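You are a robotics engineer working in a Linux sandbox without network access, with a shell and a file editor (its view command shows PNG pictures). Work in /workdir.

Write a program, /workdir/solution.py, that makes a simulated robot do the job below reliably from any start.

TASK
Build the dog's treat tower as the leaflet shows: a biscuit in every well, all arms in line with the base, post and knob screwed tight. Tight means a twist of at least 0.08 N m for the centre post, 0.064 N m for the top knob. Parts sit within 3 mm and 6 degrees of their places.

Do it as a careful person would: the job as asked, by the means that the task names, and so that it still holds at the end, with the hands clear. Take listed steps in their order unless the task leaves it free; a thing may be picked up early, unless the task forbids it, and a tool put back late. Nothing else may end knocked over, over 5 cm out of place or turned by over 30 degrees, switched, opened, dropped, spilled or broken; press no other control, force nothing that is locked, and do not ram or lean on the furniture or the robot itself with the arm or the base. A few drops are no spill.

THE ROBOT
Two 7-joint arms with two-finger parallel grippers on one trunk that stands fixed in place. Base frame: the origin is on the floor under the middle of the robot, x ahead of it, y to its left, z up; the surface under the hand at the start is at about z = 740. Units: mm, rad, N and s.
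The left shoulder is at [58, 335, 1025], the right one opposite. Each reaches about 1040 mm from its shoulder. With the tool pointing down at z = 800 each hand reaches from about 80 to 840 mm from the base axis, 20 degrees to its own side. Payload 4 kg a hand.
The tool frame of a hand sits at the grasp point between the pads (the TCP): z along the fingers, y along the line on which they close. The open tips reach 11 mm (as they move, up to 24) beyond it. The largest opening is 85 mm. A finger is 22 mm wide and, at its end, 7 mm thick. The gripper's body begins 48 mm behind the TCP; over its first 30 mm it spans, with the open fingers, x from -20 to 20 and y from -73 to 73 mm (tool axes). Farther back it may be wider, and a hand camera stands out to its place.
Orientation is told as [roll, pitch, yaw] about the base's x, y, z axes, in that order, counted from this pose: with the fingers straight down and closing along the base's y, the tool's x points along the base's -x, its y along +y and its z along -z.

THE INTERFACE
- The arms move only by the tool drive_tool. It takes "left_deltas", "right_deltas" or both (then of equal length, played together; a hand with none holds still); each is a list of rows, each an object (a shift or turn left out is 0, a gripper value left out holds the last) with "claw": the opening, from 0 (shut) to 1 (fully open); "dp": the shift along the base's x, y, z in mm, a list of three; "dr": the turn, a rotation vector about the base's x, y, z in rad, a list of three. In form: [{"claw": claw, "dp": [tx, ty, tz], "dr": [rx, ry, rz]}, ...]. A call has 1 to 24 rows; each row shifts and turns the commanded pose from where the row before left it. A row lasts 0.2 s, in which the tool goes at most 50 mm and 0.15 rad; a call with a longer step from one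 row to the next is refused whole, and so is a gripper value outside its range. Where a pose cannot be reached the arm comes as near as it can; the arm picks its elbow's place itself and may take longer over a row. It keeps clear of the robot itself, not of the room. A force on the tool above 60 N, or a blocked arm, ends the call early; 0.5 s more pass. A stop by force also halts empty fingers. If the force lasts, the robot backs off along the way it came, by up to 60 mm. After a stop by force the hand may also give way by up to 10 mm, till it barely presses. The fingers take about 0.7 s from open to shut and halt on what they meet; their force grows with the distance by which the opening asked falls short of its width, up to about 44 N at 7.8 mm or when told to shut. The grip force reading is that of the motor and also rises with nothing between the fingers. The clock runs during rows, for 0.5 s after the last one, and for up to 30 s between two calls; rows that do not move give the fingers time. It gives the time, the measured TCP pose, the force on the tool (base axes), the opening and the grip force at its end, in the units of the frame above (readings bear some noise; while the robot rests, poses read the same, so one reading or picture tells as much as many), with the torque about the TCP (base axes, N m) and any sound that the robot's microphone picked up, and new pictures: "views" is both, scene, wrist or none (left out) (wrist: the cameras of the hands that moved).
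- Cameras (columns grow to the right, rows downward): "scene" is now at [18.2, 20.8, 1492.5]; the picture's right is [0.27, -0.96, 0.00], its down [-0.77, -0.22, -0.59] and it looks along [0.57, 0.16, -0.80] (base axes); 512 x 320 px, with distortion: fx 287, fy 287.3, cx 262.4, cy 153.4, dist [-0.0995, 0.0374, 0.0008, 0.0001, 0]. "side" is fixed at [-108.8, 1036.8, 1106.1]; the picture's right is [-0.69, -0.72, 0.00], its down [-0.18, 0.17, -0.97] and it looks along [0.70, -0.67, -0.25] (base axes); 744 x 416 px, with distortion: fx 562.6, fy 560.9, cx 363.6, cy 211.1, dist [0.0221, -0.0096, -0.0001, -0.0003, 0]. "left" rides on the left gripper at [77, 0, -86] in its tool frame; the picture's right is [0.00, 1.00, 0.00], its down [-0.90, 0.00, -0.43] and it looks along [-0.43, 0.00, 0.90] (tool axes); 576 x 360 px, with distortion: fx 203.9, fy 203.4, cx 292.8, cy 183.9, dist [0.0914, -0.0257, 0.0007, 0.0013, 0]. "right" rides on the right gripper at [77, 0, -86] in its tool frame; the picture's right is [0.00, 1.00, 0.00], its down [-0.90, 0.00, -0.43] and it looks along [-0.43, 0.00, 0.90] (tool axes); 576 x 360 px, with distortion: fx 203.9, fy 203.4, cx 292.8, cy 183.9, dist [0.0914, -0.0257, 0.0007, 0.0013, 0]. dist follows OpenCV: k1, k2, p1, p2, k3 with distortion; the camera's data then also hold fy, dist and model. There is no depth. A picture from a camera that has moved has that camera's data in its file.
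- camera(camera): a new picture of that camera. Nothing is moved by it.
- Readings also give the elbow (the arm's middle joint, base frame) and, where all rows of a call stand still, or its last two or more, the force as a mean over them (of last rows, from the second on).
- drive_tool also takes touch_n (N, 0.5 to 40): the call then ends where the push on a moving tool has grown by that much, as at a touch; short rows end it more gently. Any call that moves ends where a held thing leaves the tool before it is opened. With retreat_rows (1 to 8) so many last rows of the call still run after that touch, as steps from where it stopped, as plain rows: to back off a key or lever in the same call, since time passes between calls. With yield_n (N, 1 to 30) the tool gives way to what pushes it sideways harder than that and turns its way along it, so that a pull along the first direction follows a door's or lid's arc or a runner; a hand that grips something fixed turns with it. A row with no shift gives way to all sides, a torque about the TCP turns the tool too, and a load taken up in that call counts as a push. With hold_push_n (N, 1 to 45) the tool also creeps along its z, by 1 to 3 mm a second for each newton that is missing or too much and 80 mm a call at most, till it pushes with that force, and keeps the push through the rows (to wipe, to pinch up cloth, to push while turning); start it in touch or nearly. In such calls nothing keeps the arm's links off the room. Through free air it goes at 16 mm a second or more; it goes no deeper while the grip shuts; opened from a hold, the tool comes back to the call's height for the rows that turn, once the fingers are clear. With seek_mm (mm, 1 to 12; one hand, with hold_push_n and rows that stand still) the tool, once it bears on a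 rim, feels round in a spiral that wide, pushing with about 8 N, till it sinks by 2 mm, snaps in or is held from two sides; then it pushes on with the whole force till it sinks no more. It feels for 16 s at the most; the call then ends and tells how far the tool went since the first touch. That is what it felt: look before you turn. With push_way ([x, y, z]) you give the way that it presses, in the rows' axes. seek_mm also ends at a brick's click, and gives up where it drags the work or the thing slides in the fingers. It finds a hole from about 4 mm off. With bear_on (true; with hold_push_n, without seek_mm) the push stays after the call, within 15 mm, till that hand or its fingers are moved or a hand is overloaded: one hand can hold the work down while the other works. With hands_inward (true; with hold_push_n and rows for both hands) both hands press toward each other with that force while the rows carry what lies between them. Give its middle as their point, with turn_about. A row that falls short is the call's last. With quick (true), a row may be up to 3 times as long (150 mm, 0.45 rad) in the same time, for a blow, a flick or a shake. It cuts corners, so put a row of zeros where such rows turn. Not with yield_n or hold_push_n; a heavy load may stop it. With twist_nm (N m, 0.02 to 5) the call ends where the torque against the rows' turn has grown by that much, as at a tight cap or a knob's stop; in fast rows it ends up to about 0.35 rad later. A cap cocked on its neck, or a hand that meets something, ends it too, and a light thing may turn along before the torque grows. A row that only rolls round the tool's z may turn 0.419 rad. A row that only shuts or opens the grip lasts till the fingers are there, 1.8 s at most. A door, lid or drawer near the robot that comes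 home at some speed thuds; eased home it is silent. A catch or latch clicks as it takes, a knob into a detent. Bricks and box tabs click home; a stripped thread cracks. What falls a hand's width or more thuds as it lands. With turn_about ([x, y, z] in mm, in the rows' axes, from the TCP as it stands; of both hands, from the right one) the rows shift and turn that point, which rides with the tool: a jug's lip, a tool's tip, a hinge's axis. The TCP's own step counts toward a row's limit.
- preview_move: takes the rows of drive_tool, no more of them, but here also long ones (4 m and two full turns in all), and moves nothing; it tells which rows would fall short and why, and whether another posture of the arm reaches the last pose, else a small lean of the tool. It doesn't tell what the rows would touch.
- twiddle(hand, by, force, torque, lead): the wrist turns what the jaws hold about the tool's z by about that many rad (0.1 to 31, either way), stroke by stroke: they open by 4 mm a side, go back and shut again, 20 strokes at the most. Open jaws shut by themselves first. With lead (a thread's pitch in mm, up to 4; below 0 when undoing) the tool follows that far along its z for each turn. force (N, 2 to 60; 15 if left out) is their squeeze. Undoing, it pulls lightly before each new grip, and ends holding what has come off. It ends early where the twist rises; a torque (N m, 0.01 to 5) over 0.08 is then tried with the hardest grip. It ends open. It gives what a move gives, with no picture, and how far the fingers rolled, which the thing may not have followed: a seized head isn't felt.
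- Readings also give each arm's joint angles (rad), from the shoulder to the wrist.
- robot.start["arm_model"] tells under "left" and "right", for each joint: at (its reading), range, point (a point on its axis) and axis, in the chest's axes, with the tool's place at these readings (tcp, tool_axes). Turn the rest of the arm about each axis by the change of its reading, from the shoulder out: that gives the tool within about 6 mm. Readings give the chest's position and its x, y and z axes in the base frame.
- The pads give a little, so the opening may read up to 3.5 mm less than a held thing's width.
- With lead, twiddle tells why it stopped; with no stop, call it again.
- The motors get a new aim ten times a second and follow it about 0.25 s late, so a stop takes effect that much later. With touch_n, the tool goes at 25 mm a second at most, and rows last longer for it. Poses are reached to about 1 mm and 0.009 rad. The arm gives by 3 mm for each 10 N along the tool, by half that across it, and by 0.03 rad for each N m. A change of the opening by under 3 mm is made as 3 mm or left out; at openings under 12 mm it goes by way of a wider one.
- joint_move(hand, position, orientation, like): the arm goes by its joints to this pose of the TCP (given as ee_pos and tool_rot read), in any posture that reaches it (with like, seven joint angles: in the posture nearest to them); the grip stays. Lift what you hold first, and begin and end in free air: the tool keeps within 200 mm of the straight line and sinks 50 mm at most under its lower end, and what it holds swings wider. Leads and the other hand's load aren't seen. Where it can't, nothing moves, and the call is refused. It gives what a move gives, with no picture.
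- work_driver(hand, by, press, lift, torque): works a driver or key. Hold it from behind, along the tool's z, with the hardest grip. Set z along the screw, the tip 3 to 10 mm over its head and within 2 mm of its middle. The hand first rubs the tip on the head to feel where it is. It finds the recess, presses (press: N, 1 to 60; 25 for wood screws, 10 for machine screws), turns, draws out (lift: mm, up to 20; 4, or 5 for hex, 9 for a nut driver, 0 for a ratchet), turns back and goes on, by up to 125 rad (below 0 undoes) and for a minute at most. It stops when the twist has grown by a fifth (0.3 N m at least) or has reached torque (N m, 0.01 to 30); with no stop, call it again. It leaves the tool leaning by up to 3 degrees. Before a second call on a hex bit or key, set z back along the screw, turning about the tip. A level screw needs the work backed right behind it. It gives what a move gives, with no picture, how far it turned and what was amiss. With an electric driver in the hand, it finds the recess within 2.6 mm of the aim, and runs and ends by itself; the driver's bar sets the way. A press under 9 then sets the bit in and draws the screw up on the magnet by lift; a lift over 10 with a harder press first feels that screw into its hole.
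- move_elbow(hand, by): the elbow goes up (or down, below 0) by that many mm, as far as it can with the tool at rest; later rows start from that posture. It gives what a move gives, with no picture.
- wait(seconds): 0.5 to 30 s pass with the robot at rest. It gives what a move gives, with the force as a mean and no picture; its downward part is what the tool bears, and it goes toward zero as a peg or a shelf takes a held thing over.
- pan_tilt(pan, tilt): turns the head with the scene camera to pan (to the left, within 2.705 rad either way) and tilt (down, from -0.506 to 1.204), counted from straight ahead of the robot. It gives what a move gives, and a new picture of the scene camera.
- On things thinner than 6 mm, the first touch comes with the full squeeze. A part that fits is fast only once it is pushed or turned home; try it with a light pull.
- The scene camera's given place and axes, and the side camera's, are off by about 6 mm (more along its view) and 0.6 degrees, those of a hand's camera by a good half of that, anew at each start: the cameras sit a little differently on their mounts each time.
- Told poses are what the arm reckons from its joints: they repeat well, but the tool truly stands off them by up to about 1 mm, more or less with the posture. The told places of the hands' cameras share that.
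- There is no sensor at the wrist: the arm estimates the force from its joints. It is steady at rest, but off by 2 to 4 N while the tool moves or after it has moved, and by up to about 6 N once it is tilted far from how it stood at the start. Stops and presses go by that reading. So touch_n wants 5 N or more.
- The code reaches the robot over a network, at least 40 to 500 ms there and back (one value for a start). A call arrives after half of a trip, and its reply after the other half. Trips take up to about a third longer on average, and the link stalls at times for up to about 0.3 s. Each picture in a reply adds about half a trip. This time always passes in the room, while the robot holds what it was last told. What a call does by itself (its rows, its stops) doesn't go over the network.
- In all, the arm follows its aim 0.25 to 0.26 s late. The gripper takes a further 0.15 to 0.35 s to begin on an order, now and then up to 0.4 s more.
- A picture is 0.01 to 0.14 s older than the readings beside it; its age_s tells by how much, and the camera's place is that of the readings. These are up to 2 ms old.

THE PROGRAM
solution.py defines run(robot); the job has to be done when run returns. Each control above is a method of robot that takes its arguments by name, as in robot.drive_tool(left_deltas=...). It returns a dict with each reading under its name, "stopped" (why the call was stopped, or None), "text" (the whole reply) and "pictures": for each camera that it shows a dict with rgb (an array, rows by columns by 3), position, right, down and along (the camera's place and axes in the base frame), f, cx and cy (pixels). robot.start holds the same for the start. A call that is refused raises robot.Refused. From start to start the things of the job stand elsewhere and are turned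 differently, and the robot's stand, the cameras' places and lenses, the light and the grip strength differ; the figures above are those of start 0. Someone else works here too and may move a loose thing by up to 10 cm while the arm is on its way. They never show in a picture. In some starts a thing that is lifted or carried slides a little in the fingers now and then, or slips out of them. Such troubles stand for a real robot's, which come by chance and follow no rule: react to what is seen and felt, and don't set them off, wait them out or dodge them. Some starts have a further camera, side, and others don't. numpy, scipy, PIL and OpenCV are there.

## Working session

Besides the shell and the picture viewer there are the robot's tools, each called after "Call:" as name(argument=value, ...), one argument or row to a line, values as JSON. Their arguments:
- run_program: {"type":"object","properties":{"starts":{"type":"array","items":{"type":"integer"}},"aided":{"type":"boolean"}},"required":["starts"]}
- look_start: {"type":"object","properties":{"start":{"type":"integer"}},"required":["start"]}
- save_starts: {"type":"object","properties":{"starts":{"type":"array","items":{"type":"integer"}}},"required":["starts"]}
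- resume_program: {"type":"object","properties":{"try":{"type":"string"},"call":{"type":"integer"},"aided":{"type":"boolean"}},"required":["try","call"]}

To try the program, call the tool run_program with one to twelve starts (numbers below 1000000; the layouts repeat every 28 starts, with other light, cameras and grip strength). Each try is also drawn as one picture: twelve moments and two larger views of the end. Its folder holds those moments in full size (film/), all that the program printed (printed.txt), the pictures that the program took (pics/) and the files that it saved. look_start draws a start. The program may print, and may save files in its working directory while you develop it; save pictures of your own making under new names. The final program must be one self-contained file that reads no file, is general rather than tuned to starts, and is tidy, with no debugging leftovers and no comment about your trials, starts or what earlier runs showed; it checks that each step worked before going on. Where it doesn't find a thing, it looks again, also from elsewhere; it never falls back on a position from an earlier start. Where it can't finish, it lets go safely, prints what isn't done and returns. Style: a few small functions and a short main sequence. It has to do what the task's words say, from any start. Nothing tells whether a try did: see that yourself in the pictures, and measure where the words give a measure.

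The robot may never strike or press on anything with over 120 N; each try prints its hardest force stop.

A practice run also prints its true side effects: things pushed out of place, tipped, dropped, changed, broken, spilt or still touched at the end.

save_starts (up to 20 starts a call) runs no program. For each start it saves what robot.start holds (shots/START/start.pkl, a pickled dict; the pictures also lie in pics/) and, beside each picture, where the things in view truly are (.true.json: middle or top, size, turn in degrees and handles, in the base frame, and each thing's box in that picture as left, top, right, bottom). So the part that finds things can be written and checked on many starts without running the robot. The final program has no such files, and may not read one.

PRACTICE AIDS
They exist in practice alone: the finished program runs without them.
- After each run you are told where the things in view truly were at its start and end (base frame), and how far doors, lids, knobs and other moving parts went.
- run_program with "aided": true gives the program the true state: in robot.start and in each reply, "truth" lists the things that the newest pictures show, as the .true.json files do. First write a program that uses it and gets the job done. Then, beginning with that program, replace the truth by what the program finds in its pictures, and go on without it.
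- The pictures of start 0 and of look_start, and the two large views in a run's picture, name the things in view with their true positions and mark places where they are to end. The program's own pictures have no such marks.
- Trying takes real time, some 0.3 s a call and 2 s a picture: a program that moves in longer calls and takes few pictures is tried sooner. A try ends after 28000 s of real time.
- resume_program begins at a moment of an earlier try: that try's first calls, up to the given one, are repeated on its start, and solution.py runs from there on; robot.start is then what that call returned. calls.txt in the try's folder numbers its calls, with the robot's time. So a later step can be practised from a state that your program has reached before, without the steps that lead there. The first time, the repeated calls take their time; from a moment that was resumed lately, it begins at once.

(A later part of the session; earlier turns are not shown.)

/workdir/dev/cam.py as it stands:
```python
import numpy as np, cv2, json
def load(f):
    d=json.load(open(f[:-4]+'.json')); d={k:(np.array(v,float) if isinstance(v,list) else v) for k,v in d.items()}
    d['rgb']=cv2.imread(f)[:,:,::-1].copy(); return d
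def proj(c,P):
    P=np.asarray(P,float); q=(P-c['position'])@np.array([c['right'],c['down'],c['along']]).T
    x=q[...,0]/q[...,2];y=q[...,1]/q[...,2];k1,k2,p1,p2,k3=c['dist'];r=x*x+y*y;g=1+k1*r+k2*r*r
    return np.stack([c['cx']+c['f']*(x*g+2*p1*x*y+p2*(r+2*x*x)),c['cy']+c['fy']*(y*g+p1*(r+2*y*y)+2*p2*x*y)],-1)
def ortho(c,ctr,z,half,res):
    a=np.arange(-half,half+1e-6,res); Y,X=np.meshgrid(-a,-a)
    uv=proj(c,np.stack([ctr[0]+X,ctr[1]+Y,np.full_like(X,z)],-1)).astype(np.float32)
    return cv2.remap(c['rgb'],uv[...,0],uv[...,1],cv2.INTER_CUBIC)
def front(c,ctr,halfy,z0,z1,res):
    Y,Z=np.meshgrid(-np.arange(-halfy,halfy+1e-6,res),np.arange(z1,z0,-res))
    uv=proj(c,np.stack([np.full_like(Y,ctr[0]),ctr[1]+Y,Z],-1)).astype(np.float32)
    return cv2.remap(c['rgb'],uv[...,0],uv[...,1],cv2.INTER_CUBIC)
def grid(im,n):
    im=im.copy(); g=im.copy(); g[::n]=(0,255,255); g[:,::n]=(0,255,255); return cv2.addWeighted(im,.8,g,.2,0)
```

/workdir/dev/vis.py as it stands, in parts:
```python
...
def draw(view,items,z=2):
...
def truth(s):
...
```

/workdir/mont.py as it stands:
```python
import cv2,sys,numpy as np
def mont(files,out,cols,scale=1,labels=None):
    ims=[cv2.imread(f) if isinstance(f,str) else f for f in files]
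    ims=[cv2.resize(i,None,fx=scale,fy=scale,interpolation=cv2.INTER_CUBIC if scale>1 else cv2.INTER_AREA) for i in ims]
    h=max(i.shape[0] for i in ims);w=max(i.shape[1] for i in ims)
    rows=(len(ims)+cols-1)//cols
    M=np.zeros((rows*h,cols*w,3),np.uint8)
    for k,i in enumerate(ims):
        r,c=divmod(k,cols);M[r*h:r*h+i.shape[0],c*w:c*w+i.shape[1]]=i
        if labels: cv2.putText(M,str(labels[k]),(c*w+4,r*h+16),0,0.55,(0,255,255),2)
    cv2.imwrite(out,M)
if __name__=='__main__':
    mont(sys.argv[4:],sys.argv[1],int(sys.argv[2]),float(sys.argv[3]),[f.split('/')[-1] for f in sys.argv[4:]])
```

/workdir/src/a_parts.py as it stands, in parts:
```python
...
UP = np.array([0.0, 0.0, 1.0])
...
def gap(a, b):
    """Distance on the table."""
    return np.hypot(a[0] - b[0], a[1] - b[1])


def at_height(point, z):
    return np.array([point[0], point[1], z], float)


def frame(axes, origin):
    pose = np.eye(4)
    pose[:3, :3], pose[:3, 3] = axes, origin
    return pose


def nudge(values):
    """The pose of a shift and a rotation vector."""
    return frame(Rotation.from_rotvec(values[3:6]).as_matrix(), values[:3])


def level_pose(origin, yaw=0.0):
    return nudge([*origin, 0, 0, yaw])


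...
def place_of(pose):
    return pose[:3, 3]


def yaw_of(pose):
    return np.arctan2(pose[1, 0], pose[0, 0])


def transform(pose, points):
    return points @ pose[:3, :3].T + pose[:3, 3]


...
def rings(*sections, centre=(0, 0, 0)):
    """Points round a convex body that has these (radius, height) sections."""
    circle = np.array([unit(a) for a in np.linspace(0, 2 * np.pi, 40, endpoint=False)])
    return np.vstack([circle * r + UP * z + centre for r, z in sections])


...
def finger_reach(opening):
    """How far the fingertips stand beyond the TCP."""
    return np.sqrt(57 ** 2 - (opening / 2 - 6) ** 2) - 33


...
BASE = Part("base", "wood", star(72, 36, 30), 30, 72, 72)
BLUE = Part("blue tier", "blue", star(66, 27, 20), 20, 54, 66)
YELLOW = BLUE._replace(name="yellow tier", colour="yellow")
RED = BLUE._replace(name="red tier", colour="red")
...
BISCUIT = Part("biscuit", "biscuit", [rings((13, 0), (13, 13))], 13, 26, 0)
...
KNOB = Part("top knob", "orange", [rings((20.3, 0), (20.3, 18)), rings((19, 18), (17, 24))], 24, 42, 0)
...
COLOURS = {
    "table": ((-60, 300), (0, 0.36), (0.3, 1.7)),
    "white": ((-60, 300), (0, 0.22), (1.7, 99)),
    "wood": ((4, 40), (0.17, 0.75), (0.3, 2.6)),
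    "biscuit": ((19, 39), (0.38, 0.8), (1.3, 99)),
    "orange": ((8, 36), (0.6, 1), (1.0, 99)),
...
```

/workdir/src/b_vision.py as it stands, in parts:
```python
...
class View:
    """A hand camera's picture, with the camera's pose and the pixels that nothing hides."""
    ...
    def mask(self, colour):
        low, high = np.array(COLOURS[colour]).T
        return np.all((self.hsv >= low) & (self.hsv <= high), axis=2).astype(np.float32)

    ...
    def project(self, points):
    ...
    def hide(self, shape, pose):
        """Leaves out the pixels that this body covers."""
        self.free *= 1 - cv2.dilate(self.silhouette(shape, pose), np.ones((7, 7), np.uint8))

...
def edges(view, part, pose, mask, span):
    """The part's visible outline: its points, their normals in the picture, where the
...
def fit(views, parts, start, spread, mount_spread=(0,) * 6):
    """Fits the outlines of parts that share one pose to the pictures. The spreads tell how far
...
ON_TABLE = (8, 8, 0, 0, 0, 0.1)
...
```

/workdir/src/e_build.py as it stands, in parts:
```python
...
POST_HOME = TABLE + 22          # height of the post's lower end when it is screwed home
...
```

```bash
cd /workdir; cat > dev/t31.py <<'E'
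exec(open('dev/vis.py').read())
R='runs/018_start9/pics/'
M=nudge(np.array([-0.066,3.008,-1.644,-0.001,0.003,0.001])); TC=np.array([27,30.6,34.4])
def V(n,op=25): return View(load(R+f'{n:03d}_right.png'),op,M,TC)
held=[202,205,230,233,258,261,314,317,343,346,369,372,430,433,456,459,483,486]
hov=[194,222,250,307,333,361,420,447,475]
COLOURS['biscuit']=((15,42),(0.38,0.85),(0.5,99))
def tr(v):  # where the grasp line meets the tray
    return None
old={}
ims=[]
for r,cb,ct,cz in ((13,0,0,0),(12.7,1,1,1),(12.7,0,1.5,1.5),(12.7,0,2.5,2.5),(12.7,.7,2.5,2.5),(12.7,0,1.5,3),(12.7,1,3,3)):
    B=BISCUIT._replace(shape=[rings((r-cb,0),(r,cb),(r,13-cz),(r-ct,13))])
    out=[];o2=[]
    for n in hov:
        v=V(n,42); w=v.tool[:3,2]; p=place_of(v.tool)-UP*40; p=at_height(p+w*15,744)
        f=fit([v],[B],level_pose(p,yaw_of(v.tool)),(8,8,0,0,0,0)); val,miss,cl=fit.last
        old.setdefault(n,val[:2].copy())
        o2.append([*(val[:2]-old[n]),val[12],f.share,np.sqrt(np.average(np.minimum(miss**2,1),weights=cl))])
        if (cb,ct)==(.7,2.5) and n in hov[:4]: ims.append(draw(v,[(B,f.pose)],5)[700:1100,1270:1670])
    for n in held:
        v=V(n); st=v.tool@frame(np.diag([-1,1,-1.]),[0,0,finger_reach(26)+4])@nudge(np.array([0,0,0,0,0,np.pi]))
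        f=fit([v],[B],st,(2,1,.01,0,.01,0)); val,miss,cl=fit.last
        out.append([*val[:2],val[12],f.share,np.sqrt(np.average(np.minimum(miss**2,1),weights=cl))])
        if (cb,ct)==(.7,2.5) and n in (202,230,258,261): ims.append(draw(v,[(B,f.pose)],5)[880:1280,1270:1670])
    out=np.array(out); print(r,cb,ct,cz,'hover',np.mean(o2,0).round(2),'held',np.median(out,0).round(2),out[:,0].round(1))
cv2.imwrite('v/a.png',np.vstack([np.hstack(ims[:4]),np.hstack(ims[4:])]))
E
python3 dev/t31.py
```

```text
13 0 0 0 hover [ 0.    0.   -0.57  0.88  0.6 ] held [-0.93  0.33 -0.47  0.63  0.69] [-1.7 -1.6 -2.7 -2.2  0.4 -2.4 -0.7  2.2 -2.1 -0.6  0.9  1.  -1.8 -1.9
 -0.9 -0.9 -0.7 -0.8]
12.7 1 1 1 hover [-0.32  0.03 -0.19  0.9   0.53] held [-1.28  0.34 -0.17  0.96  0.48] [-2.  -1.5 -2.6 -2.3 -1.2 -1.3 -1.  -0.2 -2.2 -1.6 -0.5 -0.  -1.9 -1.4
 -1.1 -0.8 -1.2 -1.3]
12.7 0 1.5 1.5 hover [-0.62  0.06 -0.19  0.9   0.52] held [-1.76  0.34 -0.18  0.96  0.48] [-2.5 -1.9 -3.2 -2.8 -1.7 -1.8 -1.5 -0.4 -2.7 -2.  -1.  -0.4 -2.4 -1.9
 -1.6 -1.3 -1.6 -1.8]
12.7 0 2.5 2.5 hover [-0.99  0.04 -0.06  0.92  0.52] held [-2.18  0.29  0.05  0.96  0.5 ] [-2.9 -2.4 -3.5 -3.2 -2.2 -2.1 -1.9  3.9 -3.  -2.8 -1.5 -1.2 -2.8 -2.2
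 -1.9 -1.5 -2.1 -2.2]
12.7 0.7 2.5 2.5 hover [-0.91  0.06 -0.02  0.93  0.51] held [-1.99  0.3   0.11  0.96  0.51] [-2.7 -2.1 -3.2 -3.  -1.9 -2.  -1.6  3.3 -2.8 -3.  -1.4 -1.3 -2.7 -2.
 -1.7 -1.3 -2.  -2.1]
12.7 0 1.5 3 hover [-1.1   0.05 -0.02  0.93  0.51] held [-1.99  0.37 -0.04  0.96  0.48] [-2.7 -2.1 -3.2 -3.  -1.8 -2.  -1.6  2.3 -2.8 -2.4 -1.3 -0.8 -2.6 -2.
 -1.8 -1.4 -1.8 -2. ]
12.7 1 3 3 hover [-1.02  0.07  0.06  0.91  0.51] held [-2.11  0.29  0.27  0.88  0.55] [-2.8 -2.2 -3.2 -3.1 -2.1 -2.1 -1.6 -0.4 -2.7 -3.3 -1.6 -1.6 -2.8 -2.
 -1.7 -1.4 -2.1 -2.2]
```

View /workdir/v/a.png

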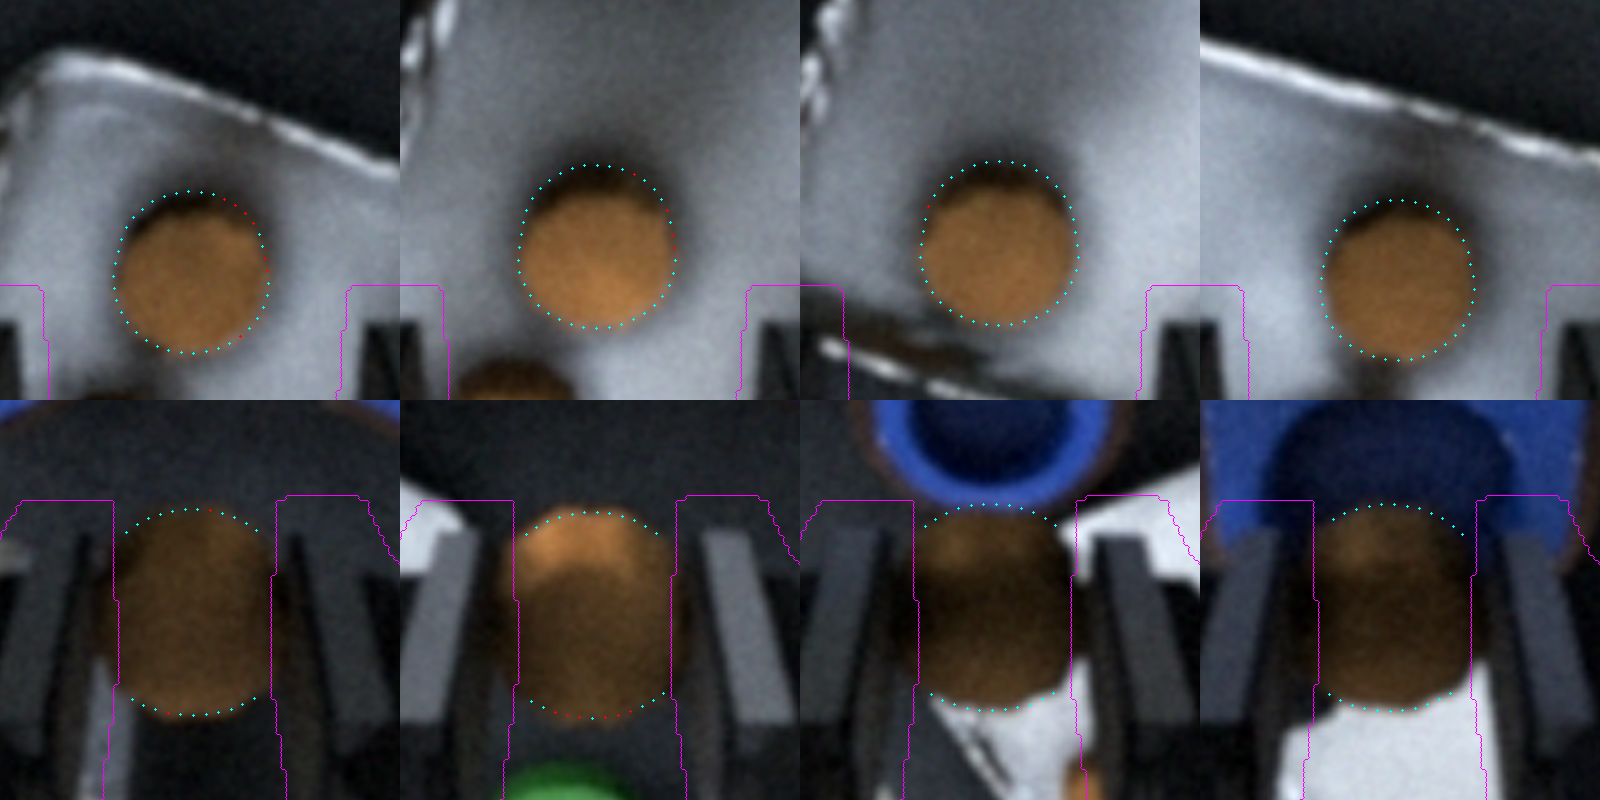

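```bash
cd /workdir; cat > dev/t32.py <<'E'
exec(open('dev/vis.py').read())
exec(open('src/c_arm.py').read()+open('src/d_pick.py').read()); POST_HOME=762
from scipy.optimize import least_squares
R='runs/018_start9/pics/'
m0=np.array([-0.066,3.008,-1.644,-0.001,0.003,0.001]); TC=np.array([27,30.6,34.4])
def V(n,op=25): return View(load(R+f'{n:03d}_right.png'),op,nudge(m0),TC)
L=[(BASE,0),(BLUE,30),(YELLOW,50),(RED,70)]
sets={'calib':[(n,1,85) for n in (38,42,44,48,51)],
 'low':[(n,1,16) for n in (72,75)]+[(88,1,85),(93,1,38)],
 'blue':[(n,2,25) for n in (202,205,230,233,258,261)]+[(n,2,85) for n in (215,243,268)],
 'yel':[(n,3,25) for n in (314,317,343,346,369,372)]+[(n,3,85) for n in (326,354,381)],
 'red':[(n,4,25) for n in (430,433,456,459,483,486)]+[(n,4,85) for n in (440,468,493)]}
P0=level_pose([577,103.5,740],np.radians(248))
data=[]
for k,ss in sets.items():
  for n,nl,op in ss:
    v=V(n,op); part,z=L[nl-1]; part=part._replace(shape=[p+UP*z for p in part.shape])
    if op==25: v.hide([rings((16,15),(16,26))*1],v.tool)
    st=P0 if nl>1 else level_pose([577,103.5,740],np.radians(250))
    f=fit([v],[part],st,ON_TABLE); val,miss,cl=fit.last
    f2=fit([v],[part],f.pose,(8,8,3,0.01,.01,.1)); v2,miss2,cl2=fit.last
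    rms=lambda m,c: np.sqrt(np.average(np.minimum(m**2,1),weights=c)).round(2)
    print(k,n,f.points,(place_of(f.pose)-[577,103.5,740])[:2].round(1),np.degrees(yaw_of(f.pose)).round(1),'dil',val[12].round(2),rms(miss,cl),'| free',(place_of(f2.pose)-[577,103.5,740]).round(1),v2[12].round(2),rms(miss2,cl2),'yaw',np.degrees(yaw_of(v.tool)).round(),'z',v.camera[2,3].round())
    data.append((k,n,v,part,edges(v,part,f.pose,v.mask(part.colour),2),f.pose))
import pickle
def solve(keys,extra=False,pv=0):
    D=[d for d in data if d[0] in keys]; G=sorted({d[0] for d in D})
    def res(p):
        out=[]
        for i,(k,n,v,part,(pts,nor,fo,cl),pose) in enumerate(D):
            g=p[10+4*G.index(k):][:4]; cam=v.camera; lens=v.lens
            v.camera=nudge(np.r_[p[10+4*len(G)+3*i:][:3]*pv,0,0,0])@cam@nudge(p[:6]*[1,1,1,.001,.001,.001]); v.lens=dict(lens,f=lens['f']*(1+p[6]*.001*extra),fy=lens['fy']*(1+p[6]*.001*extra),dist=lens['dist']+[p[7]*.001*extra,0,0,0,0])
            new=level_pose([577+g[0],103.5+g[1],740],yaw_of(D[[d[0] for d in D].index(k)][5])+g[2]*.001)
            out.append((((fo-v.project(transform(new@np.linalg.inv(pose),pts)))*nor).sum(1)-g[3])*np.sqrt(cl)); v.camera=cam; v.lens=lens
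        return np.concatenate(out+[p[:10]*.02,p[10+4*len(G):]*(2 if pv else 1)])
    r=least_squares(res,np.zeros(10+4*len(G)+3*len(D)),loss='soft_l1',f_scale=.5,max_nfev=12)
    print(keys,extra,pv,'mount',r.x[:8].round(2),'rms',np.sqrt(np.mean(np.minimum(r.fun**2,1))).round(3),r.x[10:10+4*len(G)].round(1))
solve(['calib']);solve(['calib'],True);solve(['calib','low']);solve(['blue','yel','red']);solve(['blue','yel','red'],True);solve(['blue','yel','red'],False,1)
E
python3 dev/t32.py
```

```text
calib 38 175 [ 0.  -1.4] -110.4 dil 0.26 0.36 | free [ 0.1 -1.4 -0.4] 0.31 0.34 yaw 41.0 z 1078.0
calib 42 188 [-0.1 -1.3] -110.2 dil -0.02 0.49 | free [-0.1 -1.3  0.3] -0.08 0.49 yaw 86.0 z 1024.0
calib 44 237 [ 0.1 -1.3] -110.3 dil 0.0 0.45 | free [ 0.1 -1.3  0.3] -0.07 0.43 yaw 175.0 z 967.0
calib 48 228 [ 0.  -1.3] -110.3 dil 0.05 0.44 | free [ 0.  -1.3  0.1] 0.05 0.43 yaw -6.0 z 968.0
calib 51 197 [ 0.2 -1.1] -110.2 dil 0.13 0.39 | free [ 0.  -1.1 -0.2] 0.15 0.36 yaw -94.0 z 1022.0
low 72 198 [ 0.3 -1.7] -110.2 dil 0.18 0.48 | free [ 0.3 -1.8 -0.6] 0.31 0.44 yaw 40.0 z 1008.0
low 75 207 [-0.3 -1.5] -110.2 dil -0.09 0.44 | free [-0.4 -1.6 -0.1] 0.05 0.42 yaw 40.0 z 950.0
low 88 185 [ 1.  -0.6] -109.9 dil 0.19 0.38 | free [ 1.  -0.5 -0.6] 0.29 0.36 yaw 36.0 z 1050.0
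low 93 198 [ 0.8 -0.8] -109.9 dil 0.0 0.4 | free [ 0.8 -0.8 -0. ] 0.01 0.39 yaw -171.0 z 982.0
blue 202 209 [0.3 0.7] -112.1 dil 0.3 0.29 | free [ 0.5  0.7 -0.6] 0.41 0.26 yaw 8.0 z 1015.0
blue 205 55 [-0.3  1.3] -112.2 dil -0.07 0.51 | free [-0.4  1.1 -0.3] 0.05 0.5 yaw 8.0 z 931.0
blue 230 207 [0.3 0.9] -112.0 dil 0.29 0.32 | free [ 0.4  0.8 -0.9] 0.47 0.28 yaw 128.0 z 1009.0
blue 233 64 [-0.1 -0.4] -112.3 dil 0.09 0.31 | free [-0.2 -0.2  0.2] 0.1 0.3 yaw 128.0 z 922.0
blue 258 200 [0.7 0.4] -112.0 dil 0.31 0.3 | free [ 0.9  0.3 -0.1] 0.32 0.27 yaw 68.0 z 1008.0
blue 261 230 [0.2 0.4] -112.1 dil 0.46 0.36 | free [0.3 0.1 0.3] 0.35 0.31 yaw 68.0 z 924.0
blue 215 162 [0.3 1.5] -112.0 dil 0.24 0.42 | free [ 0.5  1.4 -0.1] 0.24 0.39 yaw 34.0 z 1070.0
blue 243 160 [0.4 1.6] -112.0 dil 0.23 0.42 | free [0.6 1.5 0.1] 0.22 0.41 yaw 34.0 z 1069.0
blue 268 163 [0.2 1.5] -112.0 dil 0.22 0.37 | free [0.4 1.3 0.5] 0.15 0.36 yaw 34.0 z 1069.0
yel 314 220 [-0.1  0.1] -111.9 dil 0.44 0.28 | free [ 0.2 -0.  -0.3] 0.52 0.26 yaw 7.0 z 1020.0
yel 317 61 [-0.5  0.9] -112.1 dil 0.24 0.41 | free [-0.1  0.9  0.5] 0.12 0.39 yaw 8.0 z 953.0
yel 343 207 [0.2 0.3] -111.9 dil 0.47 0.36 | free [ 0.6  0.4 -0.5] 0.58 0.33 yaw 128.0 z 1010.0
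yel 346 65 [-0.6 -0.9] -112.0 dil 0.13 0.27 | free [-0.9 -0.5  0.3] 0.13 0.26 yaw 128.0 z 941.0
yel 369 217 [0.3 0.2] -111.9 dil 0.43 0.32 | free [ 0.6 -0.  -0.2] 0.49 0.29 yaw 68.0 z 1009.0
yel 372 225 [0. 0.] -112.0 dil 0.66 0.35 | free [ 0.2 -0.3  0.4] 0.47 0.29 yaw 68.0 z 941.0
yel 326 154 [0.2 1. ] -111.9 dil 0.27 0.39 | free [0.5 0.7 0.4] 0.24 0.39 yaw 32.0 z 1089.0
yel 354 151 [0.4 1.3] -111.9 dil 0.23 0.45 | free [0.7 1.  0.3] 0.2 0.44 yaw 31.0 z 1091.0
yel 381 153 [0.4 1. ] -111.9 dil 0.26 0.42 | free [0.7 0.7 0.5] 0.19 0.42 yaw 31.0 z 1089.0
red 430 238 [-0.1 -0.3] -111.9 dil 0.37 0.42 | free [ 0.3  0.2 -0.9] 0.57 0.35 yaw 8.0 z 1018.0
red 433 58 [-1.   0.7] -112.0 dil -0.11 0.58 | free [-1.1  0.6 -0.4] 0.03 0.58 yaw 8.0 z 974.0
red 456 220 [ 0.3 -0.2] -111.9 dil 0.47 0.51 | free [ 0.9  0.8 -1.3] 0.71 0.37 yaw 128.0 z 1011.0
red 459 63 [-0.1 -1.5] -112.1 dil -0.06 0.48 | free [-0.3 -1.2 -0.3] 0.11 0.45 yaw 128.0 z 963.0
red 483 218 [ 0.2 -0.4] -112.0 dil 0.37 0.48 | free [ 0.5 -0.9 -0.6] 0.59 0.41 yaw 68.0 z 1011.0
red 486 225 [-0.  -0.4] -112.1 dil 0.65 0.37 | free [ 0.3 -0.7  0.2] 0.55 0.34 yaw 68.0 z 963.0
red 440 149 [0.3 0.6] -112.0 dil -0.07 0.39 | free [0.6 0.2 0.4] -0.08 0.39 yaw 29.0 z 1107.0
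red 468 151 [0.2 0.9] -111.9 dil -0.05 0.46 | free [0.7 0.3 0.5] -0.06 0.44 yaw 29.0 z 1107.0
red 493 148 [0.5 0.9] -112.0 dil -0.03 0.45 | free [0.8 0.5 0.2] -0.02 0.44 yaw 29.0 z 1108.0
['calib'] False 0 mount [-0.01 -0.14 -0.14 -0.28  0.23 -0.23 -0.    0.  ] rms 0.442 [ 0.1 -1.3  2.2  0.1]
['calib'] True 0 mount [-0.14 -0.13 -0.31 -0.3   0.93 -1.42 -1.89  6.53] rms 0.44 [ 0.1 -1.3  3.5  0.2]
['calib', 'low'] False 0 mount [ -0.91  -1.57  -0.75  -5.71   5.45 -11.17   0.    -0.  ] rms 0.47 [ 0.1 -1.3 14.2  0.2  0.3 -1.2 14.7  0.1]
['blue', 'yel', 'red'] False 0 mount [ 0.1  -0.83  0.11 -2.52  0.96 -6.79  0.    0.  ] rms 0.443 [ 0.2  0.8  7.6  0.2  0.  -0.1  5.2  0.2  0.   0.4  6.4  0.3]
['blue', 'yel', 'red'] True 0 mount [  0.08  -1.16   0.99  -3.71   1.04  -6.42   1.13 -11.41] rms 0.427 [ 0.2  0.8  7.3  0.1  0.  -0.1  4.9  0.1  0.1  0.4  6.   0.3]
['blue', 'yel', 'red'] False 1 mount [ 1.31 -1.55 -0.99 -4.15 -3.6  -7.32 -0.   -0.  ] rms 0.39 [ 0.3  1.3  6.7  0.4 -0.   0.6  4.4  0.5  0.1  1.   5.4  0.5]
```

```bash
cd /workdir; cat > dev/t33.py <<'E'
exec(open('dev/vis.py').read())
R='runs/018_start9/pics/'
M=nudge(np.array([-0.066,3.008,-1.644,-0.001,0.003,0.001]))@nudge(np.array([.1,-.83,.11,-.0025,.001,-.0068])); TC=np.array([27,30.6,34.4])
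def V(n,op=25): return View(load(R+f'{n:03d}_right.png'),op,M,TC)
for sec in ([(20.3,0),(20.3,18),(17,24)],[(20,0),(20,17),(17,21),(10,24)],[(19,0),(20,2),(20,18),(17,22),(8,24)],[(19,0),(20.3,2),(20.3,16),(18,20),(12,23),(4,24)],[(18,0),(20.3,3),(20.3,17),(18,22),(14,24)],[(17,0),(20.3,4),(20.3,18),(17,24)],[(19,0),(20.3,2),(20.3,16),(17.5,21),(4,24)]):
    B=KNOB._replace(shape=[rings(*sec)]); print(sec)
    for n,op,z in ((602,64,740),(610,41,None),(613,41,None),(623,85,861),(626,64,861),(677,57,853),(694,57,852)):
        v=V(n,op)
        if z is None: st=v.tool@frame(np.diag([-1,1,-1.]),[0,0,finger_reach(42)+5])
        else: st=level_pose([587.8,-276,z] if z==740 else [577.1,103.9,z],yaw_of(v.tool)+np.pi)
        f=fit([v],[B],st,(3,3,.01,0,.01,0)); val,miss,cl=fit.last
        print('  ',n,val[[0,1,12]].round(1),np.sqrt(np.average(np.minimum(miss**2,1),weights=cl)).round(2),end='')
    print()
E
python3 dev/t33.py; python3 - <<'E'
import json,glob,numpy as np
exec(open('dev/vis.py').read())
for s in range(28):
    T=truth(s); b=[c for n,c,a in T if 'base' in n][0]
    d={n[:11]:int(gap(c,b)) for n,c,a in T if ('post' in n or 'leaf' in n)}
    print(s,b[:2].round(),int(gap(b,[58,335])),d,end=' | ')
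T={}
for f in glob.glob('shots/0/pics/*.true.json'):
    for t in json.load(open(f))['things']: T[t['name']]=t
print(); print([(k,t['size'],t['foot_top_z']) for k,t in T.items() if 'bisc' not in k])
E
```

```text
[(20.3, 0), (20.3, 18), (17, 24)]
   602 [-0.3 -0.  -0.5] 0.59   610 [ 1.4 -0.5 -0.1] 0.45   613 [ 0.9 -0.5 -0.4] 0.78   623 [-0.2  1.6 -0.1] 0.59   626 [-0.5 -0.2 -0.2] 0.64   677 [ 0.6  1.2 -0.2] 0.66   694 [ 0.9  0.6 -0.3] 0.74
[(20, 0), (20, 17), (17, 21), (10, 24)]
   602 [0.3 0.  0.2] 0.56   610 [ 1.3 -0.4  0.1] 0.38   613 [ 1.3  0.2 -0. ] 0.5   623 [-0.2  0.1  0.1] 0.57   626 [-0.1 -0.3  0.2] 0.61   677 [ 0.3  1.1 -0.1] 0.65   694 [1.  0.8 0.2] 0.66
[(19, 0), (20, 2), (20, 18), (17, 22), (8, 24)]
   602 [-0.4  0.1  0.1] 0.51   610 [ 0.4 -0.4  0. ] 0.38   613 [0.3 0.1 0. ] 0.48   623 [-0.3  0.9  0.2] 0.55   626 [-0.7 -0.3  0.2] 0.58   677 [-0.7  1.3 -0.3] 0.63   694 [-0.1  0.9  0. ] 0.61
[(19, 0), (20.3, 2), (20.3, 16), (18, 20), (12, 23), (4, 24)]
   602 [ 0.1 -0.   0.4] 0.49   610 [ 0.9 -0.5  0.2] 0.4   613 [0.9 0.1 0.2] 0.5   623 [-0.2  0.3  0.2] 0.51   626 [ 0.  -0.4  0.3] 0.52   677 [-0.2  1.2 -0.2] 0.65   694 [0.5 0.9 0.1] 0.63
[(18, 0), (20.3, 3), (20.3, 17), (18, 22), (14, 24)]
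   602 [-0.7 -0.   0. ] 0.51   610 [-0.2 -0.6 -0.4] 0.26   613 [-0.1 -0.1 -0.4] 0.37   623 [-0.2  1.3 -0. ] 0.47   626 [-0.7 -0.3  0. ] 0.58   677 [-1.1  1.1 -0.6] 0.59   694 [-0.5  0.8 -0.3] 0.58
[(17, 0), (20.3, 4), (20.3, 18), (17, 24)]
   602 [-1.   0.  -0.1] 0.52   610 [-0.8 -0.6 -0.6] 0.27   613 [-0.8 -0.1 -0.5] 0.39   623 [-0.1  1.8 -0. ] 0.44   626 [-0.9 -0.3 -0. ] 0.53   677 [-1.5  1.  -0.6] 0.61   694 [-1.   0.8 -0.4] 0.56
[(19, 0), (20.3, 2), (20.3, 16), (17.5, 21), (4, 24)]
   602 [0.1 0.  0.3] 0.48   610 [ 0.8 -0.5  0.1] 0.42   613 [ 0.7  0.2 -0. ] 0.44   623 [-0.2  0.4  0.2] 0.51   626 [-0.  -0.4  0.2] 0.51   677 [-0.3  1.2 -0.2] 0.64   694 [0.4 0.9 0. ] 0.59
0 [488. 186.] 454 {'centre post': 446} | 1 [698. -43.] 743 {'centre post': 387} | 2 [687.  14.] 706 {'centre post': 384} | 3 [654. -24.] 695 {'centre post': 388} | 4 [625.  93.] 616 {'centre post': 465} | 5 [546.  32.] 574 {'centre post': 453} | 6 [640.  24.] 660 {'centre post': 371} | 7 [663.  30.] 677 {'centre post': 406} | 8 [500. 100.] 500 {'centre post': 473} | 9 [743. 144.] 711 {'centre post': 440} | 10 [598.  16.] 627 {'centre post': 437} | 11 [574. 153.] 546 {'centre post': 450} | 12 [553.  14.] 589 {'centre post': 483} | 13 [685. 130.] 659 {'centre post': 438} | 14 [606. 131.] 584 {'centre post': 463} | 15 [621. 168.] 587 {'centre post': 378} | 16 [665. 111.] 647 {'centre post': 419} | 17 [598.  21.] 624 {'centre post': 383} | 18 [650.  23.] 669 {'centre post': 413} | 19 [635. 180.] 597 {'centre post': 367} | 20 [677.  21.] 693 {'centre post': 399} | 21 [579.  19.] 609 {'centre post': 435} | 22 [664. 123.] 642 {'centre post': 409} | 23 [642. -33.] 690 {'centre post': 417} | 24 [528.   6.] 573 {'centre post': 413} | 25 [588.  26.] 613 {'centre post': 404} | 26 [718.  31.] 726 {'centre post': 408}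 | 27 [637. 132.] 613 {'centre post': 416} | 
[('puzzle base', [197.0, 180.0, 30.0], [740.0, 770.0]), ('blue tier', [168.0, 153.0, 20.0], [740.0, 760.0]), ('yellow tier', [168.0, 153.0, 20.0], [740.0, 760.0]), ('red tier', [168.0, 153.0, 20.0], [740.0, 760.0]), ('green cover', [168.0, 153.0, 12.0], [740.0, 752.0]), ('spacer ring', [36.0, 36.0, 10.0], [740.0, 750.0]), ('centre post', [16.0, 16.0, 102.0], [744.0, 846.0])]
```

```bash
cd /workdir; ls shots/12/pics shots/24/pics; python3 mont.py v/a.png 2 1.6 shots/12/pics/*scene.png shots/24/pics/*scene.png shots/12/pics/*right.png shots/24/pics/*right.png
```

```text
shots/12/pics:
000_left.json
000_left.png
000_left.true.json
000_right.json
000_right.png
000_right.true.json
000_scene.json
000_scene.png
000_scene.true.json
000_side.json
000_side.png
000_side.true.json

shots/24/pics:
000_left.json
000_left.png
000_left.true.json
000_right.json
000_right.png
000_right.true.json
000_scene.json
000_scene.png
000_scene.true.json
000_side.json
000_side.png
000_side.true.json
```

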